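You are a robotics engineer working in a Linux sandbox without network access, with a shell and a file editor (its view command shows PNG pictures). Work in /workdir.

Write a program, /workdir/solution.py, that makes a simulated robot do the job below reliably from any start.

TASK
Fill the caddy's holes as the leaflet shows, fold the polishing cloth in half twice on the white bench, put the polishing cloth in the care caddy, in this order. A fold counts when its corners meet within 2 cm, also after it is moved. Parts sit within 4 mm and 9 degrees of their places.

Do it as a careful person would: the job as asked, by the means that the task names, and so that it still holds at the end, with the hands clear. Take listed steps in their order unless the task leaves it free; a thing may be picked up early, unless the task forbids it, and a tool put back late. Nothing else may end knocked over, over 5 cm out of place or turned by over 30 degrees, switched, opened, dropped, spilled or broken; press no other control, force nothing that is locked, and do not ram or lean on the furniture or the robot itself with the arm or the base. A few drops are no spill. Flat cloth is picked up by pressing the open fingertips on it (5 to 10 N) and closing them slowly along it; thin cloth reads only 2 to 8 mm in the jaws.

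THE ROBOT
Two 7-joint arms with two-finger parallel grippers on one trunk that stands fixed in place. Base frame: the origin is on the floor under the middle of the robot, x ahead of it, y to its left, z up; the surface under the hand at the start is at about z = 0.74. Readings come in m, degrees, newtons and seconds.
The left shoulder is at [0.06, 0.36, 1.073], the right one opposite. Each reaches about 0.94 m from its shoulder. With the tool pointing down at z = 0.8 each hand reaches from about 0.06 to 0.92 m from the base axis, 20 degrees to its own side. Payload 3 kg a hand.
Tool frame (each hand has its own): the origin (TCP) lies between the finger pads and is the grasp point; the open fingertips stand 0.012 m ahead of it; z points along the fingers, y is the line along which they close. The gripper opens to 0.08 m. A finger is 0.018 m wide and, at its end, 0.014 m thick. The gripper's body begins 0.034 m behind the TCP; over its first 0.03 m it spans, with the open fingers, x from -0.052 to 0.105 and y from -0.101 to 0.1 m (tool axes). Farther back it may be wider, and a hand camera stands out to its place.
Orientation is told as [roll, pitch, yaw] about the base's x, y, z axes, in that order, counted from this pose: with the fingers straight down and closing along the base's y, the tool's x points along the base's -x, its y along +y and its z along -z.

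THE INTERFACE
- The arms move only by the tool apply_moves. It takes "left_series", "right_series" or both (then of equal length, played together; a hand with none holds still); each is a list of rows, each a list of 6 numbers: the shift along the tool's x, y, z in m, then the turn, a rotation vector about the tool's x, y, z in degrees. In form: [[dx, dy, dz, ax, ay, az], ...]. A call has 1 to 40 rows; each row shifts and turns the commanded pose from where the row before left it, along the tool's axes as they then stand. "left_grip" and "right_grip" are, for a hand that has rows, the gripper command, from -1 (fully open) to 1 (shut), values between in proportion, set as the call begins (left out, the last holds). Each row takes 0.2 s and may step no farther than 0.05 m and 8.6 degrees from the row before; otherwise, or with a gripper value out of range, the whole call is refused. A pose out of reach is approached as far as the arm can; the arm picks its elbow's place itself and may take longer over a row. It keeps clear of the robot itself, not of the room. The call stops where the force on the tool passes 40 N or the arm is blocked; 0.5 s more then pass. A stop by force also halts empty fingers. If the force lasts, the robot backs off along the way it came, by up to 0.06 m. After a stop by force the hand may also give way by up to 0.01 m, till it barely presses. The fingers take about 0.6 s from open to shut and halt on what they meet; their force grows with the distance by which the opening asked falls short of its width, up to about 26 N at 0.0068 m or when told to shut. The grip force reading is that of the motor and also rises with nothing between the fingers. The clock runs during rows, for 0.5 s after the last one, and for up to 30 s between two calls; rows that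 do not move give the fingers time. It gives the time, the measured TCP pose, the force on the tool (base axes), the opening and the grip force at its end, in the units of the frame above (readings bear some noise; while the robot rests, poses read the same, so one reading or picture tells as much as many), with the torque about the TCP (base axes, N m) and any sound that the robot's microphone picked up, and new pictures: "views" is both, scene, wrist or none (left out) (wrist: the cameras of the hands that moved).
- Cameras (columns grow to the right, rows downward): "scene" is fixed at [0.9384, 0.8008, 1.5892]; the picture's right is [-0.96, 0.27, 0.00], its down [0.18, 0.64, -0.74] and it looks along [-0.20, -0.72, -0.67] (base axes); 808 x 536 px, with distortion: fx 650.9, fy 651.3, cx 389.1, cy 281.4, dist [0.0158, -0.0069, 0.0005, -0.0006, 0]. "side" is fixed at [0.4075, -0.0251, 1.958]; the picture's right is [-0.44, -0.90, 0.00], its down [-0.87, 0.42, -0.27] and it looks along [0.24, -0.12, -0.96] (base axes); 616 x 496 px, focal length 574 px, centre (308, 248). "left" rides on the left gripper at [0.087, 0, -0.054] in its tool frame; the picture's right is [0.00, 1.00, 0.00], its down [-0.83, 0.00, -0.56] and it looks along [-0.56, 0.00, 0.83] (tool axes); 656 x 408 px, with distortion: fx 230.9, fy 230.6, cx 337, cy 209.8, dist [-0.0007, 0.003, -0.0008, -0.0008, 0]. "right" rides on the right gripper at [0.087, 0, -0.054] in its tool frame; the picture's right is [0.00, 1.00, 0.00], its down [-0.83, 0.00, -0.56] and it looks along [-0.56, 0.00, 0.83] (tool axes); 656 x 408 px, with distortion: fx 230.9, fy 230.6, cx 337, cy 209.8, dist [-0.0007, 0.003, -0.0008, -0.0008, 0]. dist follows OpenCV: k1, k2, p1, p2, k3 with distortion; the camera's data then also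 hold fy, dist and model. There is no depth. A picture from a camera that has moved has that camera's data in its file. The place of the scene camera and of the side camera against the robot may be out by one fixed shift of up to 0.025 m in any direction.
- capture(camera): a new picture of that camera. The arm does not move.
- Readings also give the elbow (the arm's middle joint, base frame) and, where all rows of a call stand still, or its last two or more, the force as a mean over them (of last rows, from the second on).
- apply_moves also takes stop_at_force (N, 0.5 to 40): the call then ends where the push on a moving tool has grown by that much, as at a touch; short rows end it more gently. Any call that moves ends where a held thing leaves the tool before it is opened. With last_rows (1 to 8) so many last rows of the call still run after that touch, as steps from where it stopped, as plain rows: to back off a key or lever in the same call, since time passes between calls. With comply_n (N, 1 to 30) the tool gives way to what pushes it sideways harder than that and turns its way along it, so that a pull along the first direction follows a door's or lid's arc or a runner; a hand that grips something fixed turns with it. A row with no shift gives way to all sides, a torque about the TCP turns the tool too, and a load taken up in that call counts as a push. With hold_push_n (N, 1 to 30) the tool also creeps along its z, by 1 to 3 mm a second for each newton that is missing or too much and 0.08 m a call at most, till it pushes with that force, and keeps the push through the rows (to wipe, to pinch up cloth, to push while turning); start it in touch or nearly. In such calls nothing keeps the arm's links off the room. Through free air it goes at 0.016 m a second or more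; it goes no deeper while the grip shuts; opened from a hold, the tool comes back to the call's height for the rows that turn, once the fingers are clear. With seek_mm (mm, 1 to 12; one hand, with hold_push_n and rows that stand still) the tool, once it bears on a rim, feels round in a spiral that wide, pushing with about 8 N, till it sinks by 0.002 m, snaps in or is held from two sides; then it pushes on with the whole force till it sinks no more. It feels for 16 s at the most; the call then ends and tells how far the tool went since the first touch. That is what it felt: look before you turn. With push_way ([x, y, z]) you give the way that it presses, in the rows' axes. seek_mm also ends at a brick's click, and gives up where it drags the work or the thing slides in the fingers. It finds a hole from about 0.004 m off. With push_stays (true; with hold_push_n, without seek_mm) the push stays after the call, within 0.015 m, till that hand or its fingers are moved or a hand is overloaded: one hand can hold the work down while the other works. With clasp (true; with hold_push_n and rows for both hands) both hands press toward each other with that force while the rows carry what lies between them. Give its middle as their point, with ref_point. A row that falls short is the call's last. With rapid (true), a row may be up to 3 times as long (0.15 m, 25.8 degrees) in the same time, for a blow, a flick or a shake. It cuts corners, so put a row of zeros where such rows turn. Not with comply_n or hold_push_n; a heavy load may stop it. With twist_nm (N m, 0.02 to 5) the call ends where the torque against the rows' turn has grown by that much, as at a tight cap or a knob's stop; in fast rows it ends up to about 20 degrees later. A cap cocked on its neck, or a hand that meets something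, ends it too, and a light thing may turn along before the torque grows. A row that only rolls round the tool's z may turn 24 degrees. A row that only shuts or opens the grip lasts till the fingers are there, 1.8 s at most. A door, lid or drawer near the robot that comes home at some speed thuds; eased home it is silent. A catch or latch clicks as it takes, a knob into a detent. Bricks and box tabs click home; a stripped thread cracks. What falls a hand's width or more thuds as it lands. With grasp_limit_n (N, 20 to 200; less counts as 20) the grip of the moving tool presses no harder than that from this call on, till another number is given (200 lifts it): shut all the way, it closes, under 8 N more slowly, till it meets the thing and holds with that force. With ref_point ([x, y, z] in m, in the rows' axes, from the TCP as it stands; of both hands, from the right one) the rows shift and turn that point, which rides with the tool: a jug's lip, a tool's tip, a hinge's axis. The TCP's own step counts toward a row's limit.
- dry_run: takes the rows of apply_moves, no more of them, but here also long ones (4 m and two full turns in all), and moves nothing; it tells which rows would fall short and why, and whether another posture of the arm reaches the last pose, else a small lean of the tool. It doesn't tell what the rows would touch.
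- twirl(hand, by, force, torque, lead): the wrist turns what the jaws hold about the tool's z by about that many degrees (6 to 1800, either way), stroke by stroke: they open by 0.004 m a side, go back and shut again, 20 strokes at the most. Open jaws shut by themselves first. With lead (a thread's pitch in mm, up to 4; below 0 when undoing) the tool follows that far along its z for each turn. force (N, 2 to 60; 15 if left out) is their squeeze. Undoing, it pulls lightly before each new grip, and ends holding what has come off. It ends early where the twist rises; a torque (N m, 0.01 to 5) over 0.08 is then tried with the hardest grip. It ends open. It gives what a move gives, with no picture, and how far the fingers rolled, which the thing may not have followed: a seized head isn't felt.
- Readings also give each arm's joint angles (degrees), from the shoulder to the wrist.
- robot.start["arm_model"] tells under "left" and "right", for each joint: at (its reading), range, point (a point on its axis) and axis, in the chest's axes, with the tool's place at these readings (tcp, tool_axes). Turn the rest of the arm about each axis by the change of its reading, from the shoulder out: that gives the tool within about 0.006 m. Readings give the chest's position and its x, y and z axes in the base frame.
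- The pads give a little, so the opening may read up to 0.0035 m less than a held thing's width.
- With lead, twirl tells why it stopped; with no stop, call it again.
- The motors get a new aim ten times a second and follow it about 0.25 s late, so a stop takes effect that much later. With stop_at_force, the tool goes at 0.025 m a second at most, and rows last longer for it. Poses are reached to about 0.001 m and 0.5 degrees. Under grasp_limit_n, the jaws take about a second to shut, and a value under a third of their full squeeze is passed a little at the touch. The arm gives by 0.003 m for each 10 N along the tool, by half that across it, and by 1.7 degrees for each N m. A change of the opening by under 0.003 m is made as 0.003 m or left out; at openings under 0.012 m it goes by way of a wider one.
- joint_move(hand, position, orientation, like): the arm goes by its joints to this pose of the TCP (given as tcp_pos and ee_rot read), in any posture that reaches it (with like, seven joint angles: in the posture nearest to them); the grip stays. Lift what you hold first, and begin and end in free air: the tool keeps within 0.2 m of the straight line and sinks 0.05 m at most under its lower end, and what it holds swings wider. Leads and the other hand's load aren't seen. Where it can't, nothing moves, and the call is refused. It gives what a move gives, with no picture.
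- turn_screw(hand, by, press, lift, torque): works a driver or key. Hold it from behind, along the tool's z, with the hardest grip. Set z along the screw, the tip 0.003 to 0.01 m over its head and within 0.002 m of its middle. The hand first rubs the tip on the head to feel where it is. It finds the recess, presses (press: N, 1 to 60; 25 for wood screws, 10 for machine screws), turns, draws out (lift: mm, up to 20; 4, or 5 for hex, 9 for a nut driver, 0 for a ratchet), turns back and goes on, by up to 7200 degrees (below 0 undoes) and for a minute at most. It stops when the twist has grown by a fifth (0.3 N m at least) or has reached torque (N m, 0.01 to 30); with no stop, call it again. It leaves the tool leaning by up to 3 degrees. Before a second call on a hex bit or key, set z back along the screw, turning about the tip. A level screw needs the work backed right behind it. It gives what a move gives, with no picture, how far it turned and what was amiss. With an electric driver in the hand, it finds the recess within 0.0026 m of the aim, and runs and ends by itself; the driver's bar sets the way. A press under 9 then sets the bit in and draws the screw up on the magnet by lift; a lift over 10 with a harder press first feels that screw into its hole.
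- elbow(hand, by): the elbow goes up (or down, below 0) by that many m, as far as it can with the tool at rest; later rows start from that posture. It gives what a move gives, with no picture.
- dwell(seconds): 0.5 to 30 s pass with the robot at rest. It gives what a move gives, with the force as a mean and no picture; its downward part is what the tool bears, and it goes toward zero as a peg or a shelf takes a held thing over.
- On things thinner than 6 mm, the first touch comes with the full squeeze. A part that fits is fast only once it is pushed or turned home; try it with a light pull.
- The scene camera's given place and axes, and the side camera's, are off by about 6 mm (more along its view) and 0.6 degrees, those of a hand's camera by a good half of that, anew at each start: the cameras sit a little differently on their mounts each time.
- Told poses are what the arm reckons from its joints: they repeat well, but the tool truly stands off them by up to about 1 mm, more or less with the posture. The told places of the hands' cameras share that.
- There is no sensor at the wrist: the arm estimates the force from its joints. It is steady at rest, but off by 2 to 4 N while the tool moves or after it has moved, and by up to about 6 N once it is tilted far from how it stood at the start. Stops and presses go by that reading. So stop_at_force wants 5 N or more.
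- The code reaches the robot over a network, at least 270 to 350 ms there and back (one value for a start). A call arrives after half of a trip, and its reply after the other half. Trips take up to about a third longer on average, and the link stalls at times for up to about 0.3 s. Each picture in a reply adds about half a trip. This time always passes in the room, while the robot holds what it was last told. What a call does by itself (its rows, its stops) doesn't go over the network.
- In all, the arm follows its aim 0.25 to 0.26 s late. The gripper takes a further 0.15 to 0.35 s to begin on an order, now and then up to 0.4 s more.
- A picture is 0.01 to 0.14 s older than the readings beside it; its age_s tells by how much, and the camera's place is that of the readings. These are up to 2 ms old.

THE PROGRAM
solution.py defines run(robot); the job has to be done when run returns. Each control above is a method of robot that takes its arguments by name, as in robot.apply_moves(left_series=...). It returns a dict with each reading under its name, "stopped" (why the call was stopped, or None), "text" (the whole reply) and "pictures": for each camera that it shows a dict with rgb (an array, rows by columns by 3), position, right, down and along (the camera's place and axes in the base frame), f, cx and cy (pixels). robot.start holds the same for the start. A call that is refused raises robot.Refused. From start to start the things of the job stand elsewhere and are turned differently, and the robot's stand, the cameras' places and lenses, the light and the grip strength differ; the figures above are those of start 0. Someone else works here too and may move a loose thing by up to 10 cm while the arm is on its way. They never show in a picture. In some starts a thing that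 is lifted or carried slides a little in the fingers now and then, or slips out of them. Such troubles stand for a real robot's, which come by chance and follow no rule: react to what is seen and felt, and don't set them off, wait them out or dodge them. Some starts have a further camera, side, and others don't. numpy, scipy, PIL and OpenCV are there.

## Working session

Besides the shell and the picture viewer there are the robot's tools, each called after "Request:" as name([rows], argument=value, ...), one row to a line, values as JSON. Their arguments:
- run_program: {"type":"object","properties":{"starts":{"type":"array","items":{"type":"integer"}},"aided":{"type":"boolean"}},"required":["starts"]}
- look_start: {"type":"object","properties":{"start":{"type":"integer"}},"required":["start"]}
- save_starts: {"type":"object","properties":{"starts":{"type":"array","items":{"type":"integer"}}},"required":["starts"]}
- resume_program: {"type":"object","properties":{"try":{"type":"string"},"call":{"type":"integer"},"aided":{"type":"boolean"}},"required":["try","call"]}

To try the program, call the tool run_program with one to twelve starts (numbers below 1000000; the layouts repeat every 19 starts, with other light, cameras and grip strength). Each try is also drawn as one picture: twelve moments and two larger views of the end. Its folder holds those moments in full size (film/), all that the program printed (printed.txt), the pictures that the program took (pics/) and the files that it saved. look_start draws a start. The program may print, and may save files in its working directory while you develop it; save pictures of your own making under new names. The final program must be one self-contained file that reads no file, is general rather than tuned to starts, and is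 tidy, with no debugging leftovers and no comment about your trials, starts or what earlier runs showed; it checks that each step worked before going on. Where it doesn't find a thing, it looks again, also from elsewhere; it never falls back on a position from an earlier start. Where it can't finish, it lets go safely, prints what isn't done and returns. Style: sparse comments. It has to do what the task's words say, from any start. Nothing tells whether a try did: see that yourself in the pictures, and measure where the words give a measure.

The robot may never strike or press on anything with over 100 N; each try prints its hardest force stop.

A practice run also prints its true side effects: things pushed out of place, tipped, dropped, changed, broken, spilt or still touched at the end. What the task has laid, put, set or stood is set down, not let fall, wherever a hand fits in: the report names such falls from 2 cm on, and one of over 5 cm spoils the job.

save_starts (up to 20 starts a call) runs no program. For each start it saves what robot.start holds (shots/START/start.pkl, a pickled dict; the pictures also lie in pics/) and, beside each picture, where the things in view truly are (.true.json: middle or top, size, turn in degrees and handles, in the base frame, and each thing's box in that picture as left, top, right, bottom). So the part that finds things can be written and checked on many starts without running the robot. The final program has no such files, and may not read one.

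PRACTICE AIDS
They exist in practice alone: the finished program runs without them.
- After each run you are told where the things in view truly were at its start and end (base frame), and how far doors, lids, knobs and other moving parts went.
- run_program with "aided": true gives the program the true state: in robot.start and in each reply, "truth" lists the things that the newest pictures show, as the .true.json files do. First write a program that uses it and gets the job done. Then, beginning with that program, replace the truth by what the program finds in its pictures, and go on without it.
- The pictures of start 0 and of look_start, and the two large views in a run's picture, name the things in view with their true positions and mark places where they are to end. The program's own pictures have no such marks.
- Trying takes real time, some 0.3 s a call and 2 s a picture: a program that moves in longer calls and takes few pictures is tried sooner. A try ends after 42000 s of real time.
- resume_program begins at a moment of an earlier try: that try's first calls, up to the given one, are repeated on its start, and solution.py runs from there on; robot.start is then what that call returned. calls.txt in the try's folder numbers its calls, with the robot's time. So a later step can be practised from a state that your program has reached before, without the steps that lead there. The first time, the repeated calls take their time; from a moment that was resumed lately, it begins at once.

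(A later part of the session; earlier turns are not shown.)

```bash
cd /workdir; cat src/b2_parts.py src/b3_cloth.py
```

```text
def side_frame(view, feet, axes):
    eye = view.place()[0] - feet
    toward = unit(eye - (eye * axes).sum(-1, keepdims=True) * axes)
    return eye, toward, np.cross(axes, toward)


def colour_fit(view, name, feet, axes):
    """How well the colours match a part at each pose (foot, axis), and the share of it in view."""
    marks = []
    for lo, hi, r, colour in KINDS[name].bands:
        pale = colour in ("label", "white", "grey")
        for h in np.linspace(lo, hi, 5 if hi - lo > 30 else 3)[1:-1]:
            for side in (-1, 1):
                marks.append((h, 0.82 * r, 0.57 * r * side, colour, 0.35 if pale else 1.0))
                marks += [] if pale else [(h, 0, (1.15 * r + 4) * side, colour, -0.6)]
    marks += [(hi, 0.4 * r * side, 0, colour, 0.7 if pale else 2.0) for side in (-1, 1)]
    h, front, aside, colours, weight = (np.array(column) for column in zip(*marks))
    eye, toward, across = side_frame(view, feet, axes)
    uv = view.project(feet[:, None] + np.c_[h, front, aside] / 1000 @ np.stack([axes, toward, across], 1))
    facing = (unit(eye - axes * hi / 2000) * axes).sum(1, keepdims=True)
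    weight = weight * np.where(h == hi, np.maximum(facing, 0) ** 3, np.minimum(3 * (1 - facing ** 2) + 0.1, 1))
    match = sum((sample(view.like(c), uv[:, colours == c]) * weight[:, colours == c]).sum(1) for c in set(colours))
    share = np.maximum(weight, 0)
    return match / share.sum(1), (view.sees(uv) * share).sum(1) / share.sum(1)


def outline_fit(view, name, feet, axes, blur):
    """Contrast across the part's outline and band edges; blur is the half step in pixels."""
    bands = KINDS[name].bands
    eye, toward, across = side_frame(view, feet, axes)
    along = (eye * axes).sum(-1)
    total = count = 0
    for lo, hi, r, colour in bands:
        r, last = r / 1000, hi == bands[-1][1]
        cos = np.minimum(r / np.maximum((eye * toward).sum(-1), 1e-6), 1)[:, None]
        points, ways = [], []
        for side in (-1, 1):
            out = toward * cos + side * across * np.sqrt(1 - cos ** 2)
            for h in np.linspace(lo, hi, 2 + max(2, int(hi - lo) // 8))[1:-1]:
                points.append(feet + axes * h / 1000 + out * r)
                ways.append(out)
        for h, sign in ((lo, -1), (hi, 1)):
            open_end = (last if sign > 0 else lo == 0) & (sign * (along - h / 1000) > 0)
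            if len(bands) > 2 and h == bands[2][1]:
                continue
            for turn in np.linspace(-1.1, 1.1, 7):
                out = np.where(open_end[:, None], -1, 1) * toward * np.cos(turn) + across * np.sin(turn)
                points.append(feet + axes * h / 1000 + out * r)
                ways.append(np.where(open_end[:, None], out, sign * axes))
        points, ways = np.stack(points, 1), np.stack(ways, 1)
        uv = view.project(points)
        step = unit(view.project(points + ways * 0.001) - uv) * blur
        contrast = norm(sample(view.rgb, uv + step) - sample(view.rgb, uv - step))
        inside = sample(view.like(colour), uv - step * (1 + 1 / blur))
        total = total + (contrast / (contrast + 0.4) * np.sqrt(inside) * view.sees(uv + step)).sum(1)
        count += uv.shape[1]
    return total / count


def climb(score, start, spread, rounds=7, count=120):
    """Seek the best score near the start by ever narrower random tries."""
    rng = np.random.default_rng(0)
    best, scale = np.array(start, float), 1.0
    for _ in range(rounds):
        tries = best + rng.normal(size=(count, len(best))) * spread * scale
        tries[0] = best
        scores = score(tries, scale)
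        best, scale = tries[np.argsort(scores)[-max(3, count // 20):]].mean(0), scale * 0.6
    return best


def agreement(views, name, feet, axes, outlined=True):
    match, seen = np.sum([colour_fit(v, name, feet, axes) for v in views], 0)
    if outlined:
        match = 0.5 * match + sum(outline_fit(v, name, feet, axes, 1.5) for v in views)
    return match / (seen + 0.3)


def refine_part(views, name, foot, axis, within=0.004):
    """Best pose near the given one, and how well it agrees with the views."""
    upright = axis[2] > 0.99
    half = height(name) / 2
    side = X if upright else unit(np.cross(Z, axis))

    def poses(x):
        if upright:
            return np.c_[x, np.full(len(x), foot[2])], np.tile(Z, (len(x), 1))
        axes = unit(axis + (side * x[:, 3:4] + np.cross(axis, side) * x[:, 4:5]) / half)
        return x[:, :3] - axes * half, axes

    def score(x, scale):
        feet, axes = poses(x)
        sunk = np.maximum(BENCH + radius(name) * norm(axes[:, :2]) - np.minimum(feet[:, 2], (feet + axes * half)[:, 2]), 0)
        return sum(outline_fit(v, name, feet, axes, max(1.0, 0.7 * within * scale * v.f[0] / norm(v.given - foot)))
                   + 0.2 * scale * colour_fit(v, name, feet, axes)[0] for v in views) - 50 * sunk

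    start = foot[:2] if upright else np.r_[foot + axis * half, 0, 0]
    feet, axes = poses(climb(score, start, within, *((7, 60) if upright else (9, 250)))[None])
    quality = agreement(views, name, feet, axes)[0]
    axis = unit(at(axes[0], 0)) if abs(axes[0, 2]) < 0.14 else axes[0]
    return feet[0] + (axes[0] - axis) * half, axis, quality


def held_pose(view, name, foot, axis):
    """Pose of a part that may have slid or swung between the pads."""
    tcp, R = view.tool
    tries = grid(np.arange(-0.006, 0.034, 0.001), np.arange(-50, 51) * 0.02).reshape(-1, 2)
    swing = Rot.from_rotvec(R[:, 1] * tries[:, 1:])
    feet, axes = tcp + swing.apply(foot - tcp - axis * tries[:, :1]), swing.apply(axis)
    score = outline_fit(view, name, feet, axes, 2.0) + 0.5 * colour_fit(view, name, feet, axes)[0]
    i = (score - 0.033 * np.log1p(((tries / [0.002, 0.015]) ** 2).sum(1))).argmax()
    DBG.held = (mm(tries[i, 0]), round(np.degrees(tries[i, 1]), 1), 0, round(float(score[i]), 2), round(float(score[norm(tries).argmin()]), 2))  #D
    return feet[i], axes[i]


def seek_part(views, name, box, lying=False, taken=np.zeros((0, 4))):
    """Best pose of a part within the box (x0, x1, y0, y1) that is not inside the taken balls."""
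    step = 0.006 if lying else 0.004
    spots = grid(np.arange(box[0], box[1], step), np.arange(box[2], box[3], step), [0.0]).reshape(-1, 3)
    lo, hi, _, colour = KINDS[name].bands[int(name == "marker")]
    band = (lo + hi) / 2000
    if lying:
        levels = [spots + Z * (BENCH + radius(name) + dz) for dz in (0.0, 0.012, 0.03)]
        middles = np.vstack([s[np.argsort(from_above(views, lambda v: v.like(colour), s)[0])[-120:]] for s in levels])
        ways = unit(np.vstack([heading(np.arange(0, 360, 10.0)) + Z * rise for rise in (0, -0.28, 0.28)]))
        axes = np.tile(ways, (len(middles), 1))
        feet = np.repeat(middles, len(ways), 0) - axes * band
        keep = np.minimum(feet[:, 2], feet[:, 2] + axes[:, 2] * height(name)) > BENCH + radius(name) - 0.008
    else:
        feet = spots + Z * (TRAY if name in ("marker", "brush") else BENCH)
        axes = np.tile(Z, (len(feet), 1))
        keep = from_above(views, lambda v: v.like(colour), feet + Z * band)[0] > 0.1
    for ball in taken:
        keep &= norm(feet + axes * band - ball[:3]) > ball[3] + 0.005
    feet, axes = feet[keep], axes[keep]
    if not len(feet):
        return None, None, 0.0
    best = np.argsort(agreement(views, name, feet, axes, outlined=False))[-1500:]
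    feet, axes = feet[best], axes[best]
    scores = agreement(views, name, feet, axes)
    found = []
    for _ in range(4):
        i = scores.argmax()
        found.append(refine_part(views, name, feet[i], axes[i], step * 0.8))
        scores[(norm(feet - feet[i]) < 0.02) & (axes @ axes[i] > 0.9)] = -1
    DBG.alt = sorted(round(float(f[2]), 2) for f in found)  #D
    return max(found, key=lambda f: f[2])


def part_balls(name, foot, axis):
    return np.array([[*(foot + axis * h / 1000), r / 1000] for lo, hi, r, _ in KINDS[name].bands
                     for h in np.linspace(lo + min(r, 4), hi - 0.6 * r, 1 + int((hi - lo) / 8))])


def slab_balls(middle, a, b, r=0.002):
    u, v = (np.linspace(-1, 1, int(norm(side) / 0.007) + 2) for side in (a, b))
    points = middle + grid(u, v).reshape(-1, 2) @ [a, b]
    return np.c_[points, np.full(len(points), r)]


def find_leaflet(views):
    """Balls covering the leaflet's sloping face, from features matched between the views."""
    sift, matcher, marks, points = cv2.SIFT_create(contrastThreshold=0.02), cv2.BFMatcher(), [], []
    for view in views:
        grey = np.uint8(np.clip(view.rgb.mean(2) * 170, 0, 255))
        keys, codes = sift.detectAndCompute(grey, np.uint8(view.free))
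        marks.append((view.place()[0], view.rays(np.array([k.pt for k in keys])), codes))
    for i, (a, rays_a, codes_a) in enumerate(marks):
        for b, rays_b, codes_b in marks[:i]:
            for m, second in matcher.knnMatch(codes_a, codes_b, k=2):
                u, v = rays_a[m.queryIdx], rays_b[m.trainIdx]
                if m.distance < 0.85 * second.distance and u @ v < 0.995:
                    s, t = np.linalg.lstsq(np.c_[u, -v], b - a, rcond=None)[0]
                    if min(s, t) > 0.05 and norm(a + s * u - b - t * v) < 0.003:
                        points.append(a + s * u)
    points = np.reshape(points, (-1, 3))
    points = points[(abs(points - [0.95, 0, 0.885]) < [0.3, 0.55, 0.125]).all(1)]
    best = []
    for yaw in np.arange(-30, 30.1, 1.0):
        feet = points @ heading(yaw) - (points[:, 2] - BENCH) * LEAFLET_SLOPE
        for foot in feet:
            best = max(best, points[abs(feet - foot) < 0.004], key=len)
            if len(best) == (abs(feet - foot) < 0.004).sum():
                ahead, offset = heading(yaw), foot
    if len(best) < 12:
        return None
    left = np.cross(Z, ahead)
    lo, hi = np.percentile(best @ left, [3, 97])
    DBG.leaf = (len(best), len(points), bearing(ahead), ahead * offset + left * (lo + hi) / 2, hi - lo, np.linalg.lstsq(np.c_[best[:, 2], best @ left, np.ones(len(best))], best @ ahead, rcond=None)[0][0])  #D
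    rise = (ahead * LEAFLET_SLOPE + Z) * 0.1325
    return slab_balls(at(ahead * offset + left * (lo + hi) / 2, BENCH) + rise, rise, left * max(0.43 - (hi - lo) / 2, 0.23), 0.004)


def find_edge(views, around):
    """x of the white bench's near edge."""
    xs, ys = np.arange(0.17, 0.66, 0.001), np.arange(-0.25, 0.25, 0.01) + around
    points, found = grid(xs, ys, [BENCH])[:, :, 0], []
    for view in views:
        uv = view.project(points)
        light = sample(view.rgb, uv).min(2)
        step = np.roll(light, -2, 0) - np.roll(light, 2, 0)
        lit = ndimage.minimum_filter1d(sample(view.like("white"), uv), 9, axis=0)
        for j, y in enumerate(ys):
            peaks = np.flatnonzero((step[:, j] > 0.15) & (np.roll(lit[:, j], -9) > 0.4) & np.roll(view.sees(uv[:, j]), 6)
                                   & (step[:, j] == ndimage.maximum_filter1d(step[:, j], 11)))
            found += [(xs[i - 4:i + 5] @ step[i - 4:i + 5, j] / step[i - 4:i + 5, j].sum(), y) for i in peaks if 4 < i < len(xs) - 12]
    found = np.reshape(found, (-1, 2))
    close = max((found[abs(found[:, 0] - x) < 0.004] for x in found[:, 0]), key=len, default=[])
    return np.median(close[:, 0]) if len(close) >= 12 else None


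def outline(view, near, z=FLAT, reach=0.26):
    """Border points of the cloth around a spot, seen from above, and its area; no points if it is not there."""
    cell = 0.001
    span = np.arange(-reach, reach, cell)
    points = at(near, z) + grid(span, span, [0.0])[:, :, 0]
    uv = view.project(points)
    tone = sample(view.tone, uv)
    green = (tone[..., 0] < -0.13) & (tone[..., 1] < 0.15 - 0.2 * tone[..., 0]) & (tone[..., 1] > -0.25) & view.sees(uv)
    green = cv2.morphologyEx(np.uint8(green), cv2.MORPH_OPEN, np.ones((2, 2), np.uint8), anchor=(0, 0))
    border = max(cv2.findContours(green, cv2.RETR_EXTERNAL, cv2.CHAIN_APPROX_NONE)[0], key=cv2.contourArea, default=np.zeros((0, 1, 2), int))
    return points[border[:, 0, 1], border[:, 0, 0]], cv2.contourArea(border) * cell ** 2 if len(border) else 0.0


def rough_cloth(views):
    """Middle of the cloth, or None."""
    points = grid(np.arange(0.25, 0.95, 0.005), np.arange(-0.6, 0.6, 0.005), [FLAT])[:, :, 0]
    cover = cv2.GaussianBlur(from_above(views, lambda v: v.like("cloth"), points)[0], (0, 0), 12)
    return points[np.unravel_index(cover.argmax(), cover.shape)] if cover.max() > 0.15 else None


def corner(border, toward):
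    """The corner that points to that bearing, where the two edges beside it meet."""
    tip = border[(border @ heading(toward)).argmax()]
    gap, side = norm(border - tip), (border - tip) @ heading(toward + 90)
    normals, offsets = [], []
    for sign in (-1, 1):
        edge = border[(gap > 0.006) & (gap < 0.03) & (sign * side > 0), :2]
        if len(edge) < 8:
            return tip
        normals.append(np.linalg.svd(edge - edge.mean(0), full_matrices=False)[2][1])
        offsets.append(normals[-1] @ edge.mean(0))
    meet = at(np.linalg.lstsq(normals, offsets, rcond=None)[0], tip[2])
    return meet if norm(meet - tip) < 0.006 else tip


def corners(border, yaw):
    """Near-left, near-right, far-right and far-left corner of a cloth that lies roughly along that bearing."""
    turned = cv2.minAreaRect(np.float32(border[:, :2]))[2]
    yaw += (turned - yaw + 45) % 90 - 45
    return np.array([corner(border, yaw + a) for a in (135, 225, 315, 45)])


def unmoved(view, border):
    """Whether the cloth's border near this camera is still where it was."""
    near = norm(border - view.given) < 0.22
    border, out = border[near], unit(border[near] - border.mean(0)) * 0.005
    inner, outer = view.project(border - out), view.project(border + out)
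    step = (sample(view.tone, outer) - sample(view.tone, inner))[view.sees(inner) & view.sees(outer), 0]
    return len(step) > 50 and (step > 0.12).mean() > 0.6
```

```bash
cd /workdir; cat src/c_arms.py src/d_bench.py
```

```text
class Arms:
    """Absolute poses on top of the robot's relative rows."""

    def __init__(self, robot):
        self.robot, self.reading = robot, robot.start

    def pose(self, hand):
        turn = Rot.from_euler("xyz", self.reading[hand + "_ee_rot"], degrees=True)
        return np.array(self.reading[hand + "_tcp_pos"]), turn.as_matrix() @ DOWN

    def width(self, hand):
        return self.reading[hand + "_grip_width"]

    def rows(self, ways, step, turn):
        now = {h: self.pose(h) for h in ways}
        rows = {h: [] for h in ways}
        for goals in zip(*ways.values()):
            legs = {h: (p - now[h][0], Rot.from_matrix(now[h][1].T @ R).as_rotvec()) for h, (p, R) in zip(ways, goals)}
            n = max(1, *(int(np.ceil(max(norm(s) / step, np.degrees(norm(w)) / turn))) for s, w in legs.values()))
            for h, (shift, w) in legs.items():
                for i in range(n):
                    axes = now[h][1] @ Rot.from_rotvec(w * i / n).as_matrix()
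                    rows[h].append([*(shift @ axes / n).tolist(), *(np.degrees(w) / n).tolist()])
            now = dict(zip(ways, goals))
        return rows

    def play(self, rows, grip=None, **options):
        if grip is not None:
            for h in rows:
                options[h + "_grip"] = float(np.clip(1 - (grip[h] if isinstance(grip, dict) else grip) / 0.04, -1, 1))
        for i in range(0, len(next(iter(rows.values()))), 40):
            self.reading = self.robot.apply_moves(**{h + "_series": r[i:i + 40] for h, r in rows.items()}, **options)
            DBG.call(self.reading, rows)  #D
            if self.reading["stopped"]:
                return False
        return True

    def follow(self, ways, step=0.04, turn=8.0, **options):
        """Move through the poses; tell whether the last one was reached."""
        done = self.play(self.rows(ways, step, turn), **options)
        if done and not all(self.near(h, way[-1]) for h, way in ways.items()): L('!! short', DBG.tag, [(mm(self.pose(h)[0] - w[-1][0]), round(angle_between(self.pose(h)[1], w[-1][1]))) for h, w in ways.items()])  #D
        return done and all(self.near(h, way[-1]) for h, way in ways.items())

    def near(self, hand, goal, within=0.005):
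        p, R = self.pose(hand)
        return norm(p - goal[0]) < within and angle_between(R, goal[1]) < 4

    def go(self, hand, p, R, **options):
        return self.follow({hand: [(p, R)]}, **options)

    def shift(self, hands, by, **options):
        return self.follow({h: [(self.pose(h)[0] + by, self.pose(h)[1])] for h in hands}, **options)

    def rest(self, hands, count, **options):
        return self.play({h: [[0.0] * 6] * count for h in hands}, **options)

    def reaches(self, hand, way):
        rows = self.rows({hand: way}, 0.3, 45.0)[hand]
        try:
            return "every row is in reach" in self.robot.dry_run(**{hand + "_series": rows})["text"]
        except self.robot.Refused:
            return False


def hand_gap(p, R, opening, balls):
    """Distance from the hand to the balls (x, y, z, radius), and from its body to the bench."""
    low, high = np.hstack([np.add(FINGER, [0, opening / 2, 0]), BODY])
    q = (balls[:, :3] - p) @ R
    q[:, 1] = abs(q[:, 1])
    gap = norm(np.maximum(np.maximum(low - q[:, None], q[:, None] - high), 0)).min(1) - balls[:, 3]
    return min(gap.min(initial=1), p[2] + np.minimum(*BODY * R[2]).sum(1).min() - BENCH)


def ease(hand, p, R):
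    """How far (m, roughly) a pose is from the arm's full stretch, full fold and straight wrist."""
    z = R[:, 2]
    out = p - 0.21 * z - SHOULDER[hand]
    wrist = out - 0.088 * unit(out - (out @ z) * z)
    span = norm(wrist)
    if span > 0.719:
        return 0.719 - span
    bend = np.arccos(np.clip((span ** 2 + 0.393 ** 2 - 0.327 ** 2) / (2 * span * 0.393), -1, 1)) - 0.21
    forearm = about(np.cross(Z, wrist), np.degrees(bend)) @ unit(wrist)
    return min(0.719 - span, span - 0.2, 0.1 * np.arccos(np.clip(forearm @ z, -1, 1)))


def yaw_range(hand, p):
    middle = bearing(p - SHOULDER[hand]) + (45 if hand == "right" else -45)
    return middle - 150, middle + 150


def sweep(hand, a, b, turn=45.0, step=1.0):
    """Poses from a to b that roll the wrist the way its range allows."""
    ends = []
    for p, R in (a, b):
        lean = Rot.from_rotvec(unit(np.cross(R[:, 2], Z)) * np.arccos(np.clip(-R[2, 2], -1, 1)))
        middle = np.mean(yaw_range(hand, p))
        yaw = middle + wrap(bearing(-lean.inv().apply(R[:, 0])) - middle)
        ends.append(np.r_[p, lean.as_rotvec(degrees=True) @ about(Z, yaw), yaw])
    change = ends[1] - ends[0]
    count = int(max(norm(change[3:]) / turn, norm(change[:3]) / step)) + 2
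    return [(x[:3], about(Z, x[6]) @ about(x[3:6], norm(x[3:6])) @ DOWN) for x in np.linspace(*ends, count)]


PARK = {"left": (np.array([0.5, 0.48, 1.06]), ori(-60)), "right": (np.array([0.5, -0.48, 1.06]), ori(60))}
READY = {"left": ([0.5, 0.3, 1.0], -90, [-87, 63, 106, 138, -61, 80, -38]),
         "right": ([0.5, -0.12, 1.0], 90, [-59, 52, 98, 129, -55, 73, -23])}
SURVEY = [((0.62, -0.02, 1.04), -65), ((0.66, 0, 1.04), 0), ((0.66, -0.3, 1.04), 0), ((0.66, -0.26, 1.04), 90),
          ((0.7, -0.2, 1.05), 170)]
BENCH_BOX = (0.3, 1.0, -0.55, 0.4)


class Bench(Arms):
    """What is known of the things on the bench, and moving and looking among them."""

    def __init__(self, robot):
        super().__init__(robot)
        self.fix = {h: np.zeros(6) for h in HANDS}
        self.parts, self.seated = {}, []
        self.caddy = self.holder = self.leaflet = self.edge = self.cloth = None

    def view(self, hand):
        return View(self.reading["pictures"][hand], self.fix[hand], self.pose(hand), self.width(hand))

    def balls(self, skip=None):
        poses = {**self.parts, **{n: (hole_place(self.caddy, n, SOCKET), Z) for n in self.seated}}
        balls = [part_balls(n, *pose) for n, pose in poses.items() if n != skip]
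        if self.caddy is not None:
            middle, row, side = at(self.caddy, RIM - 0.002), heading(self.caddy[2]), heading(self.caddy[2] + 90)
            balls += [slab_balls(middle + row * 0.102, row * 0.03, side * 0.128), slab_balls(middle - row * 0.131, row * 0.002, side * 0.128)]
            balls += [slab_balls(middle + side * s, row * 0.131, side * 0.002) for s in (-0.127, 0.127)]
        if self.holder is not None:
            balls.append(slab_balls(at(self.holder, HOLDER_TOP - 0.002), heading(self.holder[2]) * 0.081, heading(self.holder[2] + 90) * 0.017))
        return np.vstack(balls + [[[0, 0, 0, 0]] if self.leaflet is None else self.leaflet])

    def travel(self, hand, p, R, load=None, **options):
        """Cross at the lowest clear height; load is a held part with its foot and axis in tool axes."""
        here, turned = self.pose(hand)
        balls = self.balls(load and load[0])
        own = load and part_balls(*load)[::2]

        def clear(q, B):
            near = balls[norm(balls[:, :3] - q) < 0.3]
            if load and len(near):
                held = q + own[:, :3] @ B.T
                if (norm(held[:, None] - near[:, :3]) - own[:, 3:] - near[:, 3]).min() < 0.025:
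                    return False
            return hand_gap(q, B, 0.05, near) > 0.018

        for z in np.arange(min(here[2], p[2]), 1.1, 0.01):
            ends = (at(here, max(z, here[2])), turned), (at(p, max(z, p[2])), R)
            if all(clear(*pose) for pose in sweep(hand, *ends, 10, 0.02)[1:-1]):
                break
        else:
            ends = (at(here, 1.1), turned), (at(p, 1.1), R)
        return self.follow({hand: sweep(hand, *ends) + [(p, R)] * 3}, **options)

    def park(self, hand):
        if not self.near(hand, PARK[hand], 0.03):
            self.shift([hand], Z * max(0.0, 0.96 - self.pose(hand)[0][2]))
            self.travel(hand, *PARK[hand], grip=0.08)

    def elbow_out(self, hand):
        """Take a posture in which the wrist stays bent while the hand works low and near the trunk."""
        p, yaw, joints = READY[hand]
        DBG.tag = 'ready'  #D
        self.travel(hand, np.array(p), ori(yaw), grip=0.08)
        try:
            self.reading = self.robot.joint_move(hand=hand, position=p, orientation=[0, 0, yaw], like=joints)
            DBG.call(self.reading, [hand])  #D
        except self.robot.Refused:
            L('# note refused', traceback.format_exc()[-200:])  #D
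            pass

    def look(self, stands, load=None, lean=-5):
        hand = "right"
        self.park("left")
        views = []
        for p, yaw in stands:
            p, R = np.array(p), ori(yaw, lean)
            while ease(hand, p, R) < 0.02 and p[0] > 0.4:
                p = p - unit(at(p - SHOULDER[hand], 0)) * 0.01
            while hand_gap(p, R, 0.08, self.balls()) < 0.03:
                p = p + [-0.01, 0, 0.005]
            if not self.travel(hand, p, R, load, grip=None if load else 0.08, views="wrist"):
                self.rest([hand], 2, views="wrist")
            views.append(self.view(hand))
        return views

    def look_at(self, spot, load=None, z=0.98):
        yaws = (-50, 40, 130)
        return self.look([(at(spot - heading(yaw) * 0.05, z), yaw) for yaw in yaws], load)

    def survey(self):
        views = [self.view("right")]
        for shift in (0, -0.08, 0.08):
            views += self.look([(np.add(p, [0, shift, 0]), yaw) for p, yaw in SURVEY])
            self.leaflet = find_leaflet(views) if self.leaflet is None else self.leaflet
            if self.find_caddy(views, calibrate=True) or self.find_caddy(views, rough_caddy(views, KINDS), True):
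                self.locate(views, BENCH_BOX, [n for n in KINDS if n not in self.parts])
                self.edge = find_edge(views, 0.0)
                if len(self.parts) == len(KINDS) and self.leaflet is not None and self.edge:
                    break
        else:
            raise Trouble("the caddy, its parts, the leaflet and the bench's edge were not all found")
        self.cloth = rough_cloth(views)
        marker, brush = self.parts["marker"][0], self.parts["brush"][0]
        self.holder = np.r_[(0.75 * marker + 0.25 * brush)[:2], bearing(brush - marker)]

    def find_caddy(self, views, guess=None, calibrate=False):
        """Update the caddy's pose from its empty holes; tell whether they are where expected."""
        caddy = self.caddy if guess is None else guess
        if caddy is None:
            return False
        empty = [n for n in KINDS if n not in self.seated]
        for within in (0.008, 0.003):
            seen = [(v, n, spot_hole(v, hole_place(caddy, n), KINDS[n].hole[1] / 1000, within)) for v in views for n in empty]
            seen = [s for s in seen if s[2] is not None]
            if len({s[1] for s in seen}) < (1 if len(views) == 1 else (len(empty) + 1) // 2):
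                return False
            caddy = fit_caddy(seen, caddy, self.fix["right"] if calibrate else None)
        self.caddy = caddy
        return True

    def renew(self, views):
        """Follow the filled caddy and the holder, if they have been moved."""
        caddy = rough_caddy(views, [], self.caddy[2])
        DBG.place('caddy', caddy)  #D
        if caddy is not None and (norm(caddy[:2] - self.caddy[:2]) > 0.01 or abs(caddy[2] - self.caddy[2]) > 5):
            self.caddy = caddy
        holder = find_holder(views, self.caddy, self.holder)
        DBG.place('holder', holder)  #D
        self.holder = self.holder if holder is None else holder

    def locate(self, views, box, names):
        """Find the parts, standing or lying; return those that were found."""
        found = []
        for name in names:
            taken = [part_balls(n, *self.parts[n]) for n in self.parts if n in found or n not in names]
            taken += [part_balls(n, hole_place(self.caddy, n, SOCKET), Z) for n in self.seated]
            taken = np.vstack(taken + [[[0, 0, 0, 0]] if self.leaflet is None else self.leaflet])
            best = seek_part(views, name, box, False, taken)
            if best[2] < 0.53:
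                best = max(best, seek_part(views, name, box, True, taken), key=lambda b: b[2])
            DBG.part('locate', name, *best)  #D
            if best[2] > 0.45:
                self.parts[name] = best[:2]
                found.append(name)
        return found

    def search(self, name, spot):
        """Look for a part around the spot, and failing that over the whole bench."""
        DBG.tag = 'search ' + name  #D
        self.parts.pop(name, None)
        for wide in (False, True, False, True):
            views = self.look(SURVEY) if wide else self.look_at(spot)
            self.find_caddy(views)
            hole = hole_place(self.caddy, name, SOCKET)
            if refine_part(views, name, hole, Z, 0.002)[2] > 0.33:
                self.parts[name] = hole, Z
                return
            box = BENCH_BOX if wide else (spot[0] - 0.2, spot[0] + 0.2, spot[1] - 0.2, spot[1] + 0.2)
            if not self.locate(views, box, [name]):
                continue
            self.locate(views, box, [n for n in self.parts if n != name and norm((self.parts[n][0] - spot)[:2]) < 0.15])
            foot, axis = self.parts[name]
            middle = foot + axis * height(name) / 2
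            if axis[2] > 0.99 and not wide:
                return
            spot, views = middle, self.look_at(middle, z=0.94)
            if self.locate(views, (spot[0] - 0.08, spot[0] + 0.08, spot[1] - 0.08, spot[1] + 0.08), [name]):
                return
            del self.parts[name]
        raise Trouble(f"the {name} was not found")
```

```bash
cd /workdir; cat src/e_fill.py
```

```text
# lean: of the hand when the part stands upright; foot: the part's foot in tool axes.
Grip = namedtuple("Grip", "lean foot width")
Stance = namedtuple("Stance", "score p R foot axis")
SLACK = 0.015
PROBES = [(0, 0), (2.5, 0), (-2.5, 0), (5, 0), (-5, 0), (0, 2.5), (0, -2.5), (3, 2.6), (-3, -2.6), (3, -2.6), (-3, 2.6)]


def upright(axis):
    return axis[2] > 0.99


def grips(name, axis):
    hold, width = np.divide(KINDS[name].hold, 1000)
    if upright(axis):
        return [Grip(lean, -Z * hold @ ori(0, lean), width) for lean in (0, -12, 12, -24, 24, -36, 32, -48, 42, 52)]
    found = []
    for hold, width in [(hold, width)] + [(share * height(name), 2 * radius(name)) for share in (0.6, 0.42, 0.2)]:
        for lean in (-48, 48, -56, 58, -62, -70, -78, 75, -88, 88):
            tilt = np.radians(90 - abs(lean))
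            short = max(0.0, TIP * np.cos(tilt) + 0.01 * np.sin(tilt) + 0.001 - radius(name))
            found.append(Grip(lean, (X * short * np.sign(lean) - Z * hold) @ ori(0, lean), width))
    return found


def stances(hand, foot, axis, grip, balls):
    """Hand poses that have the part at this pose, the roomiest first."""
    if upright(axis):
        turns = [ori(yaw, grip.lean) for yaw in np.arange(*yaw_range(hand, foot), 10)]
    else:
        turns = [about(np.cross(Z, axis), np.degrees(np.arccos(axis[2]))) @ ori(bearing(axis) + 180 * (grip.lean < 0), grip.lean)]
    near, found = balls[norm(balls[:, :3] - foot) < 0.35], []
    for R in turns:
        p = foot - R @ grip.foot
        slack = min(ease(hand, p, R), ease(hand, p + Z * 0.1, R))
        gap = hand_gap(p, R, grip.width + SLACK, near) if slack > 0.002 else -1
        if gap > 0.001:
            found.append(Stance(min(gap, 0.018) + 2 * min(gap, 0.008) + 0.3 * min(slack, 0.05), p, R, foot, axis))
    return sorted(found, key=lambda s: -s.score)


class Filler(Bench):
    """Puts the parts into the caddy's holes."""

    def free_spots(self, balls):
        spots = grid(np.arange(self.edge + 0.1, 0.72, 0.03), np.arange(-0.15, 0.26, 0.03), [BENCH]).reshape(-1, 3)
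        room = norm(spots[:, None, :2] - balls[:, :2]).min(1)
        room[norm(spots[:, :2] - self.caddy[:2]) < 0.2] = 0
        return spots[np.argsort(0.1 * norm(spots - [0.6, 0, BENCH]) - np.minimum(room, 0.14))[:2]]

    def destinations(self, hand, name, grip, home):
        """Stances at the part's hole if it is to go home, or else at a free spot where it can be gripped anew."""
        balls = self.balls(name)
        found = stances(hand, hole_place(self.caddy, name, SOCKET), Z, grip, balls) if home else []
        if found:
            return found
        spots = self.free_spots(balls)
        goals = [(s, Z, 0.1) for s in spots if -grip.foot @ (Z @ ori(0, grip.lean)) > 0.4 * height(name)]
        if abs(grip.lean) > 45:
            goals += [(spots[0] + Z * radius(name) - heading(a) * 0.05, heading(a), 0.2) for a in (-60, -90, -120)]
        found = [s._replace(score=s.score - cost) for foot, axis, cost in goals for s in stances(hand, foot, axis, grip, balls)]
        return sorted(found, key=lambda s: -s.score)

    def route(self, hand, stops):
        way, last = [], self.pose(hand)
        for stop in stops:
            way += sweep(hand, (at(last[0], max(last[0][2], 0.95)), last[1]), (at(stop.p, 0.95), stop.R), 90) + [(stop.p, stop.R)]
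            last = stop.p, stop.R
        return way

    def plan(self, name, home):
        """The hand, grip and stance that take the part from where it is, or None."""
        balls = self.balls(name)
        for hand in ("right", "left"):
            options = []
            for grip in grips(name, self.parts[name][1]):
                sources = stances(hand, *self.parts[name], grip, balls)
                for goal in self.destinations(hand, name, grip, home)[:12] if sources else []:
                    for source in sources:
                        turning = len(sweep(hand, source[1:3], goal[1:3], 30)) + len(sweep(hand, self.pose(hand), source[1:3], 30)) / 2
                        options.append((source.score + goal.score - 1e-4 * abs(grip.lean) - 6e-4 * turning, grip, source, goal))
            options.sort(key=lambda o: -o[0])
            while options:
                _, grip, source, goal = options[0]
                if self.reaches(hand, self.route(hand, [source, goal])):
                    L('# plan', name, hand, grip.lean, mm(norm(grip.foot)), round(source.score, 3), round(goal.score, 3), goal.foot)  #D
                    return hand, grip, source
                L('# no reach', hand, grip.lean)  #D
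                bad = 2 if not self.reaches(hand, self.route(hand, [source])) else 3
                options = [o for o in options if o[1].lean != grip.lean or angle_between(o[bad].R, options[0][bad].R) > 25]
        return None

    def pick(self, name, hand, grip, stance, sure):
        """Grip the part; tell whether it was there and is held. sure: it has just been searched for."""
        p, R = stance.p, stance.R
        DBG.tag = 'hover ' + name  #D
        self.park("left" if hand == "right" else "right")
        if not self.travel(hand, at(p, max(0.895, p[2] + 0.06)), R, grip=grip.width + SLACK, views="wrist"):
            return False
        foot, _, quality = refine_part([self.view(hand)], name, stance.foot, stance.axis)
        DBG.part('hover', name, foot, _, quality)  #D
        off = norm(foot - stance.foot)
        if quality < (0.15 if sure else 0.3) or (off > (0.003 if hand == "right" else 0.008) and not sure):
            return False
        if hand == "right" and upright(stance.axis) and off < 0.003:
            p = p + (foot - stance.foot) / 2
        DBG.tag = 'down ' + name  #D
        if self.go(hand, p, R, step=0.02, stop_at_force=12) or self.go(hand, p, R, step=0.005, stop_at_force=8):
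            self.rest([hand], 1, grip=0.0)
            if abs(self.width(hand) - grip.width + 0.001) < 0.005:
                return True
            self.rest([hand], 1, grip=grip.width + SLACK)
        self.shift([hand], Z * 0.08, step=0.02)
        return False

    def holds(self, hand):
        return self.width(hand) > 0.008 and "left the tool" not in (self.reading["stopped"] or "")

    def hover(self, hand, goal, load):
        """Hold the part over its destination so that the camera sees both."""
        lean = np.degrees(np.arcsin(-goal.R[2, 0]))
        eye = goal.p + Z * 0.11 + goal.R @ CAMERA
        ahead, slant = unit(np.cross(goal.R[:, 1], Z)), np.radians(10 + max(lean, 0.65 * lean))
        back = np.clip((eye - goal.foot) @ ahead + (eye[2] - RIM) * np.tan(slant), -0.1, 0.06)
        return any(self.holds(hand) and self.travel(hand, goal.p + Z * 0.11 - ahead * b, goal.R, load, views="wrist") for b in (back, 0))

    def carry(self, hand, name, grip, home, play):
        """Bring the part over its destination; return the stance there, or None, and the grip as it now is.

        play: the swing in the fingers, in degrees, that is put down to the picture.
        """
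        DBG.tag = 'carry ' + name  #D
        self.shift([hand], Z * 0.035, step=0.012)
        for attempt in range(6):
            if not self.holds(hand):
                break
            load = (name, grip.foot, Z @ ori(0, grip.lean))
            goals = sorted(self.destinations(hand, name, grip, home)[:12], key=lambda s: 6e-4 * len(sweep(hand, self.pose(hand), s[1:3], 30)) - s.score)
            goal = next((s for s in goals if self.reaches(hand, self.route(hand, [s]))), None)
            if goal is None:
                break
            if not self.hover(hand, goal, load) or not self.holds(hand):
                continue
            view = self.view(hand)
            p, R = view.tool
            foot, axis = held_pose(view, name, p + R @ load[1], R @ load[2])
            DBG.part('held %s' % (DBG.held,), name, foot, axis, 0)  #D
            swing = np.degrees(np.arcsin(np.cross(R @ load[2], axis) @ R[:, 1]))
            if abs(swing) > play * (1 + attempt / 2):
                grip = grip._replace(lean=grip.lean + swing, foot=(foot - p) @ R)
                continue
            slid = p + R @ load[1] - foot
            if slid @ axis > 0.007:
                goal = goal._replace(p=goal.p + slid)
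            if goal.foot[2] != SOCKET or hand == "left":
                return goal, grip
            before = self.caddy
            if not self.find_caddy([view]):
                self.shift([hand], Z * 0.06)
                views = self.look_at(hole_place(self.caddy, name), load, 1.03)
                self.find_caddy(views) or self.find_caddy(views, rough_caddy(views, [n for n in KINDS if n not in self.seated], before[2]))
                if attempt < 1 or norm(self.caddy[:2] - before[:2]) > 0.008:
                    continue
                self.travel(hand, goal.p + Z * 0.11, goal.R, load)
            hole = hole_place(self.caddy, name, SOCKET)
            DBG.hole(name, hole)  #D
            return goal._replace(p=goal.p + hole - goal.foot, foot=hole), grip
        return None, grip

    def sink(self, hand, p, R, lowest):
        """Lower the held part toward p till it bears on something; return the height left over p."""
        for _ in range(3):
            self.go(hand, at(p, lowest), R, step=0.003, stop_at_force=6)
            left = self.pose(hand)[0][2] - p[2]
            if not 0.004 < left < RIM - SOCKET - 0.005 or not self.holds(hand):
                break
        return left

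    def set_down(self, hand, goal, grip):
        """Lower the part into its hole, feeling round the rim for it, or onto the bench."""
        DBG.tag = 'in'  #D
        rim = RIM - SOCKET if goal.foot[2] == SOCKET else 0.01
        ahead, start = unit(np.cross(goal.R[:, 1], Z)), rim + 0.005
        lowest = min(goal.p[2], (goal.foot - goal.R @ grip.foot)[2]) - 0.004
        self.follow({hand: [(goal.p + Z * z, goal.R) for z in (0.11, rim + 0.025)]}, step=0.025)
        for a, b in PROBES:
            if not self.holds(hand):
                return False
            aim = goal.p + (ahead * a + goal.R[:, 1] * b) / 1000
            if self.pose(hand)[0][2] < aim[2] + start:
                self.go(hand, at(self.pose(hand)[0], aim[2] + start), goal.R)
            self.go(hand, aim + Z * start, goal.R, step=0.005, stop_at_force=8)
            left = self.sink(hand, aim, goal.R, lowest)
            L('# probe', a, b, mm(left))  #D
            if left < start - 0.014 or goal.foot[2] != SOCKET:
                return self.holds(hand)
            start = max(start, left + 0.006)
        return False

    def move(self, name, hand, grip, stance, home, sure):
        """Take the part to its hole or a free spot, and find out where it has ended."""
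        spot = stance.foot
        if self.pick(name, hand, grip, stance, sure):
            del self.parts[name]
            for turn in range(4):
                goal, grip = self.carry(hand, name, grip, home and turn < 2, 10 if upright(stance.axis) and not turn else 3)
                if not self.holds(hand) or (goal and self.set_down(hand, goal, grip)):
                    break
            else:
                raise Trouble(f"the {name} could not be set down")
            spot, placed = self.pose(hand)[0], self.holds(hand)
            DBG.tag = 'up ' + name  #D
            self.rest([hand], 1, grip=grip.width + SLACK)
            self.go(hand, at(spot, max(0.91, spot[2] + 0.03)), self.pose(hand)[1], step=0.025, views="wrist")
            if placed:
                self.parts[name], spot = (goal.foot, goal.axis), goal.foot
                if spot[2] == SOCKET and refine_part([self.view(hand)], name, spot, Z, 0.002)[2] > 0.22:
                    return
        self.search(name, spot)

    def stow(self, name):
        """Seat the part; where others stand in the hand's way, set them aside first."""
        for attempt in range(12):
            foot, axis = self.parts[name]
            if upright(axis) and norm((foot - hole_place(self.caddy, name))[:2]) < 0.004:
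                del self.parts[name]
                self.seated.append(name)
                return
            middle = foot + axis * height(name) / 2
            gaps = {n: norm((self.parts[n][0] - middle)[:2]) for n in self.parts if n != name}
            for other in [name] + sorted((n for n in gaps if gaps[n] < 0.16), key=gaps.get):
                plan = self.plan(other, other == name)
                if plan:
                    self.move(other, *plan, other == name, other == name and attempt > 0)
                    break
            else:
                raise Trouble(f"no way was found to grip the {name}")
        raise Trouble(f"the {name} could not be stowed")
```

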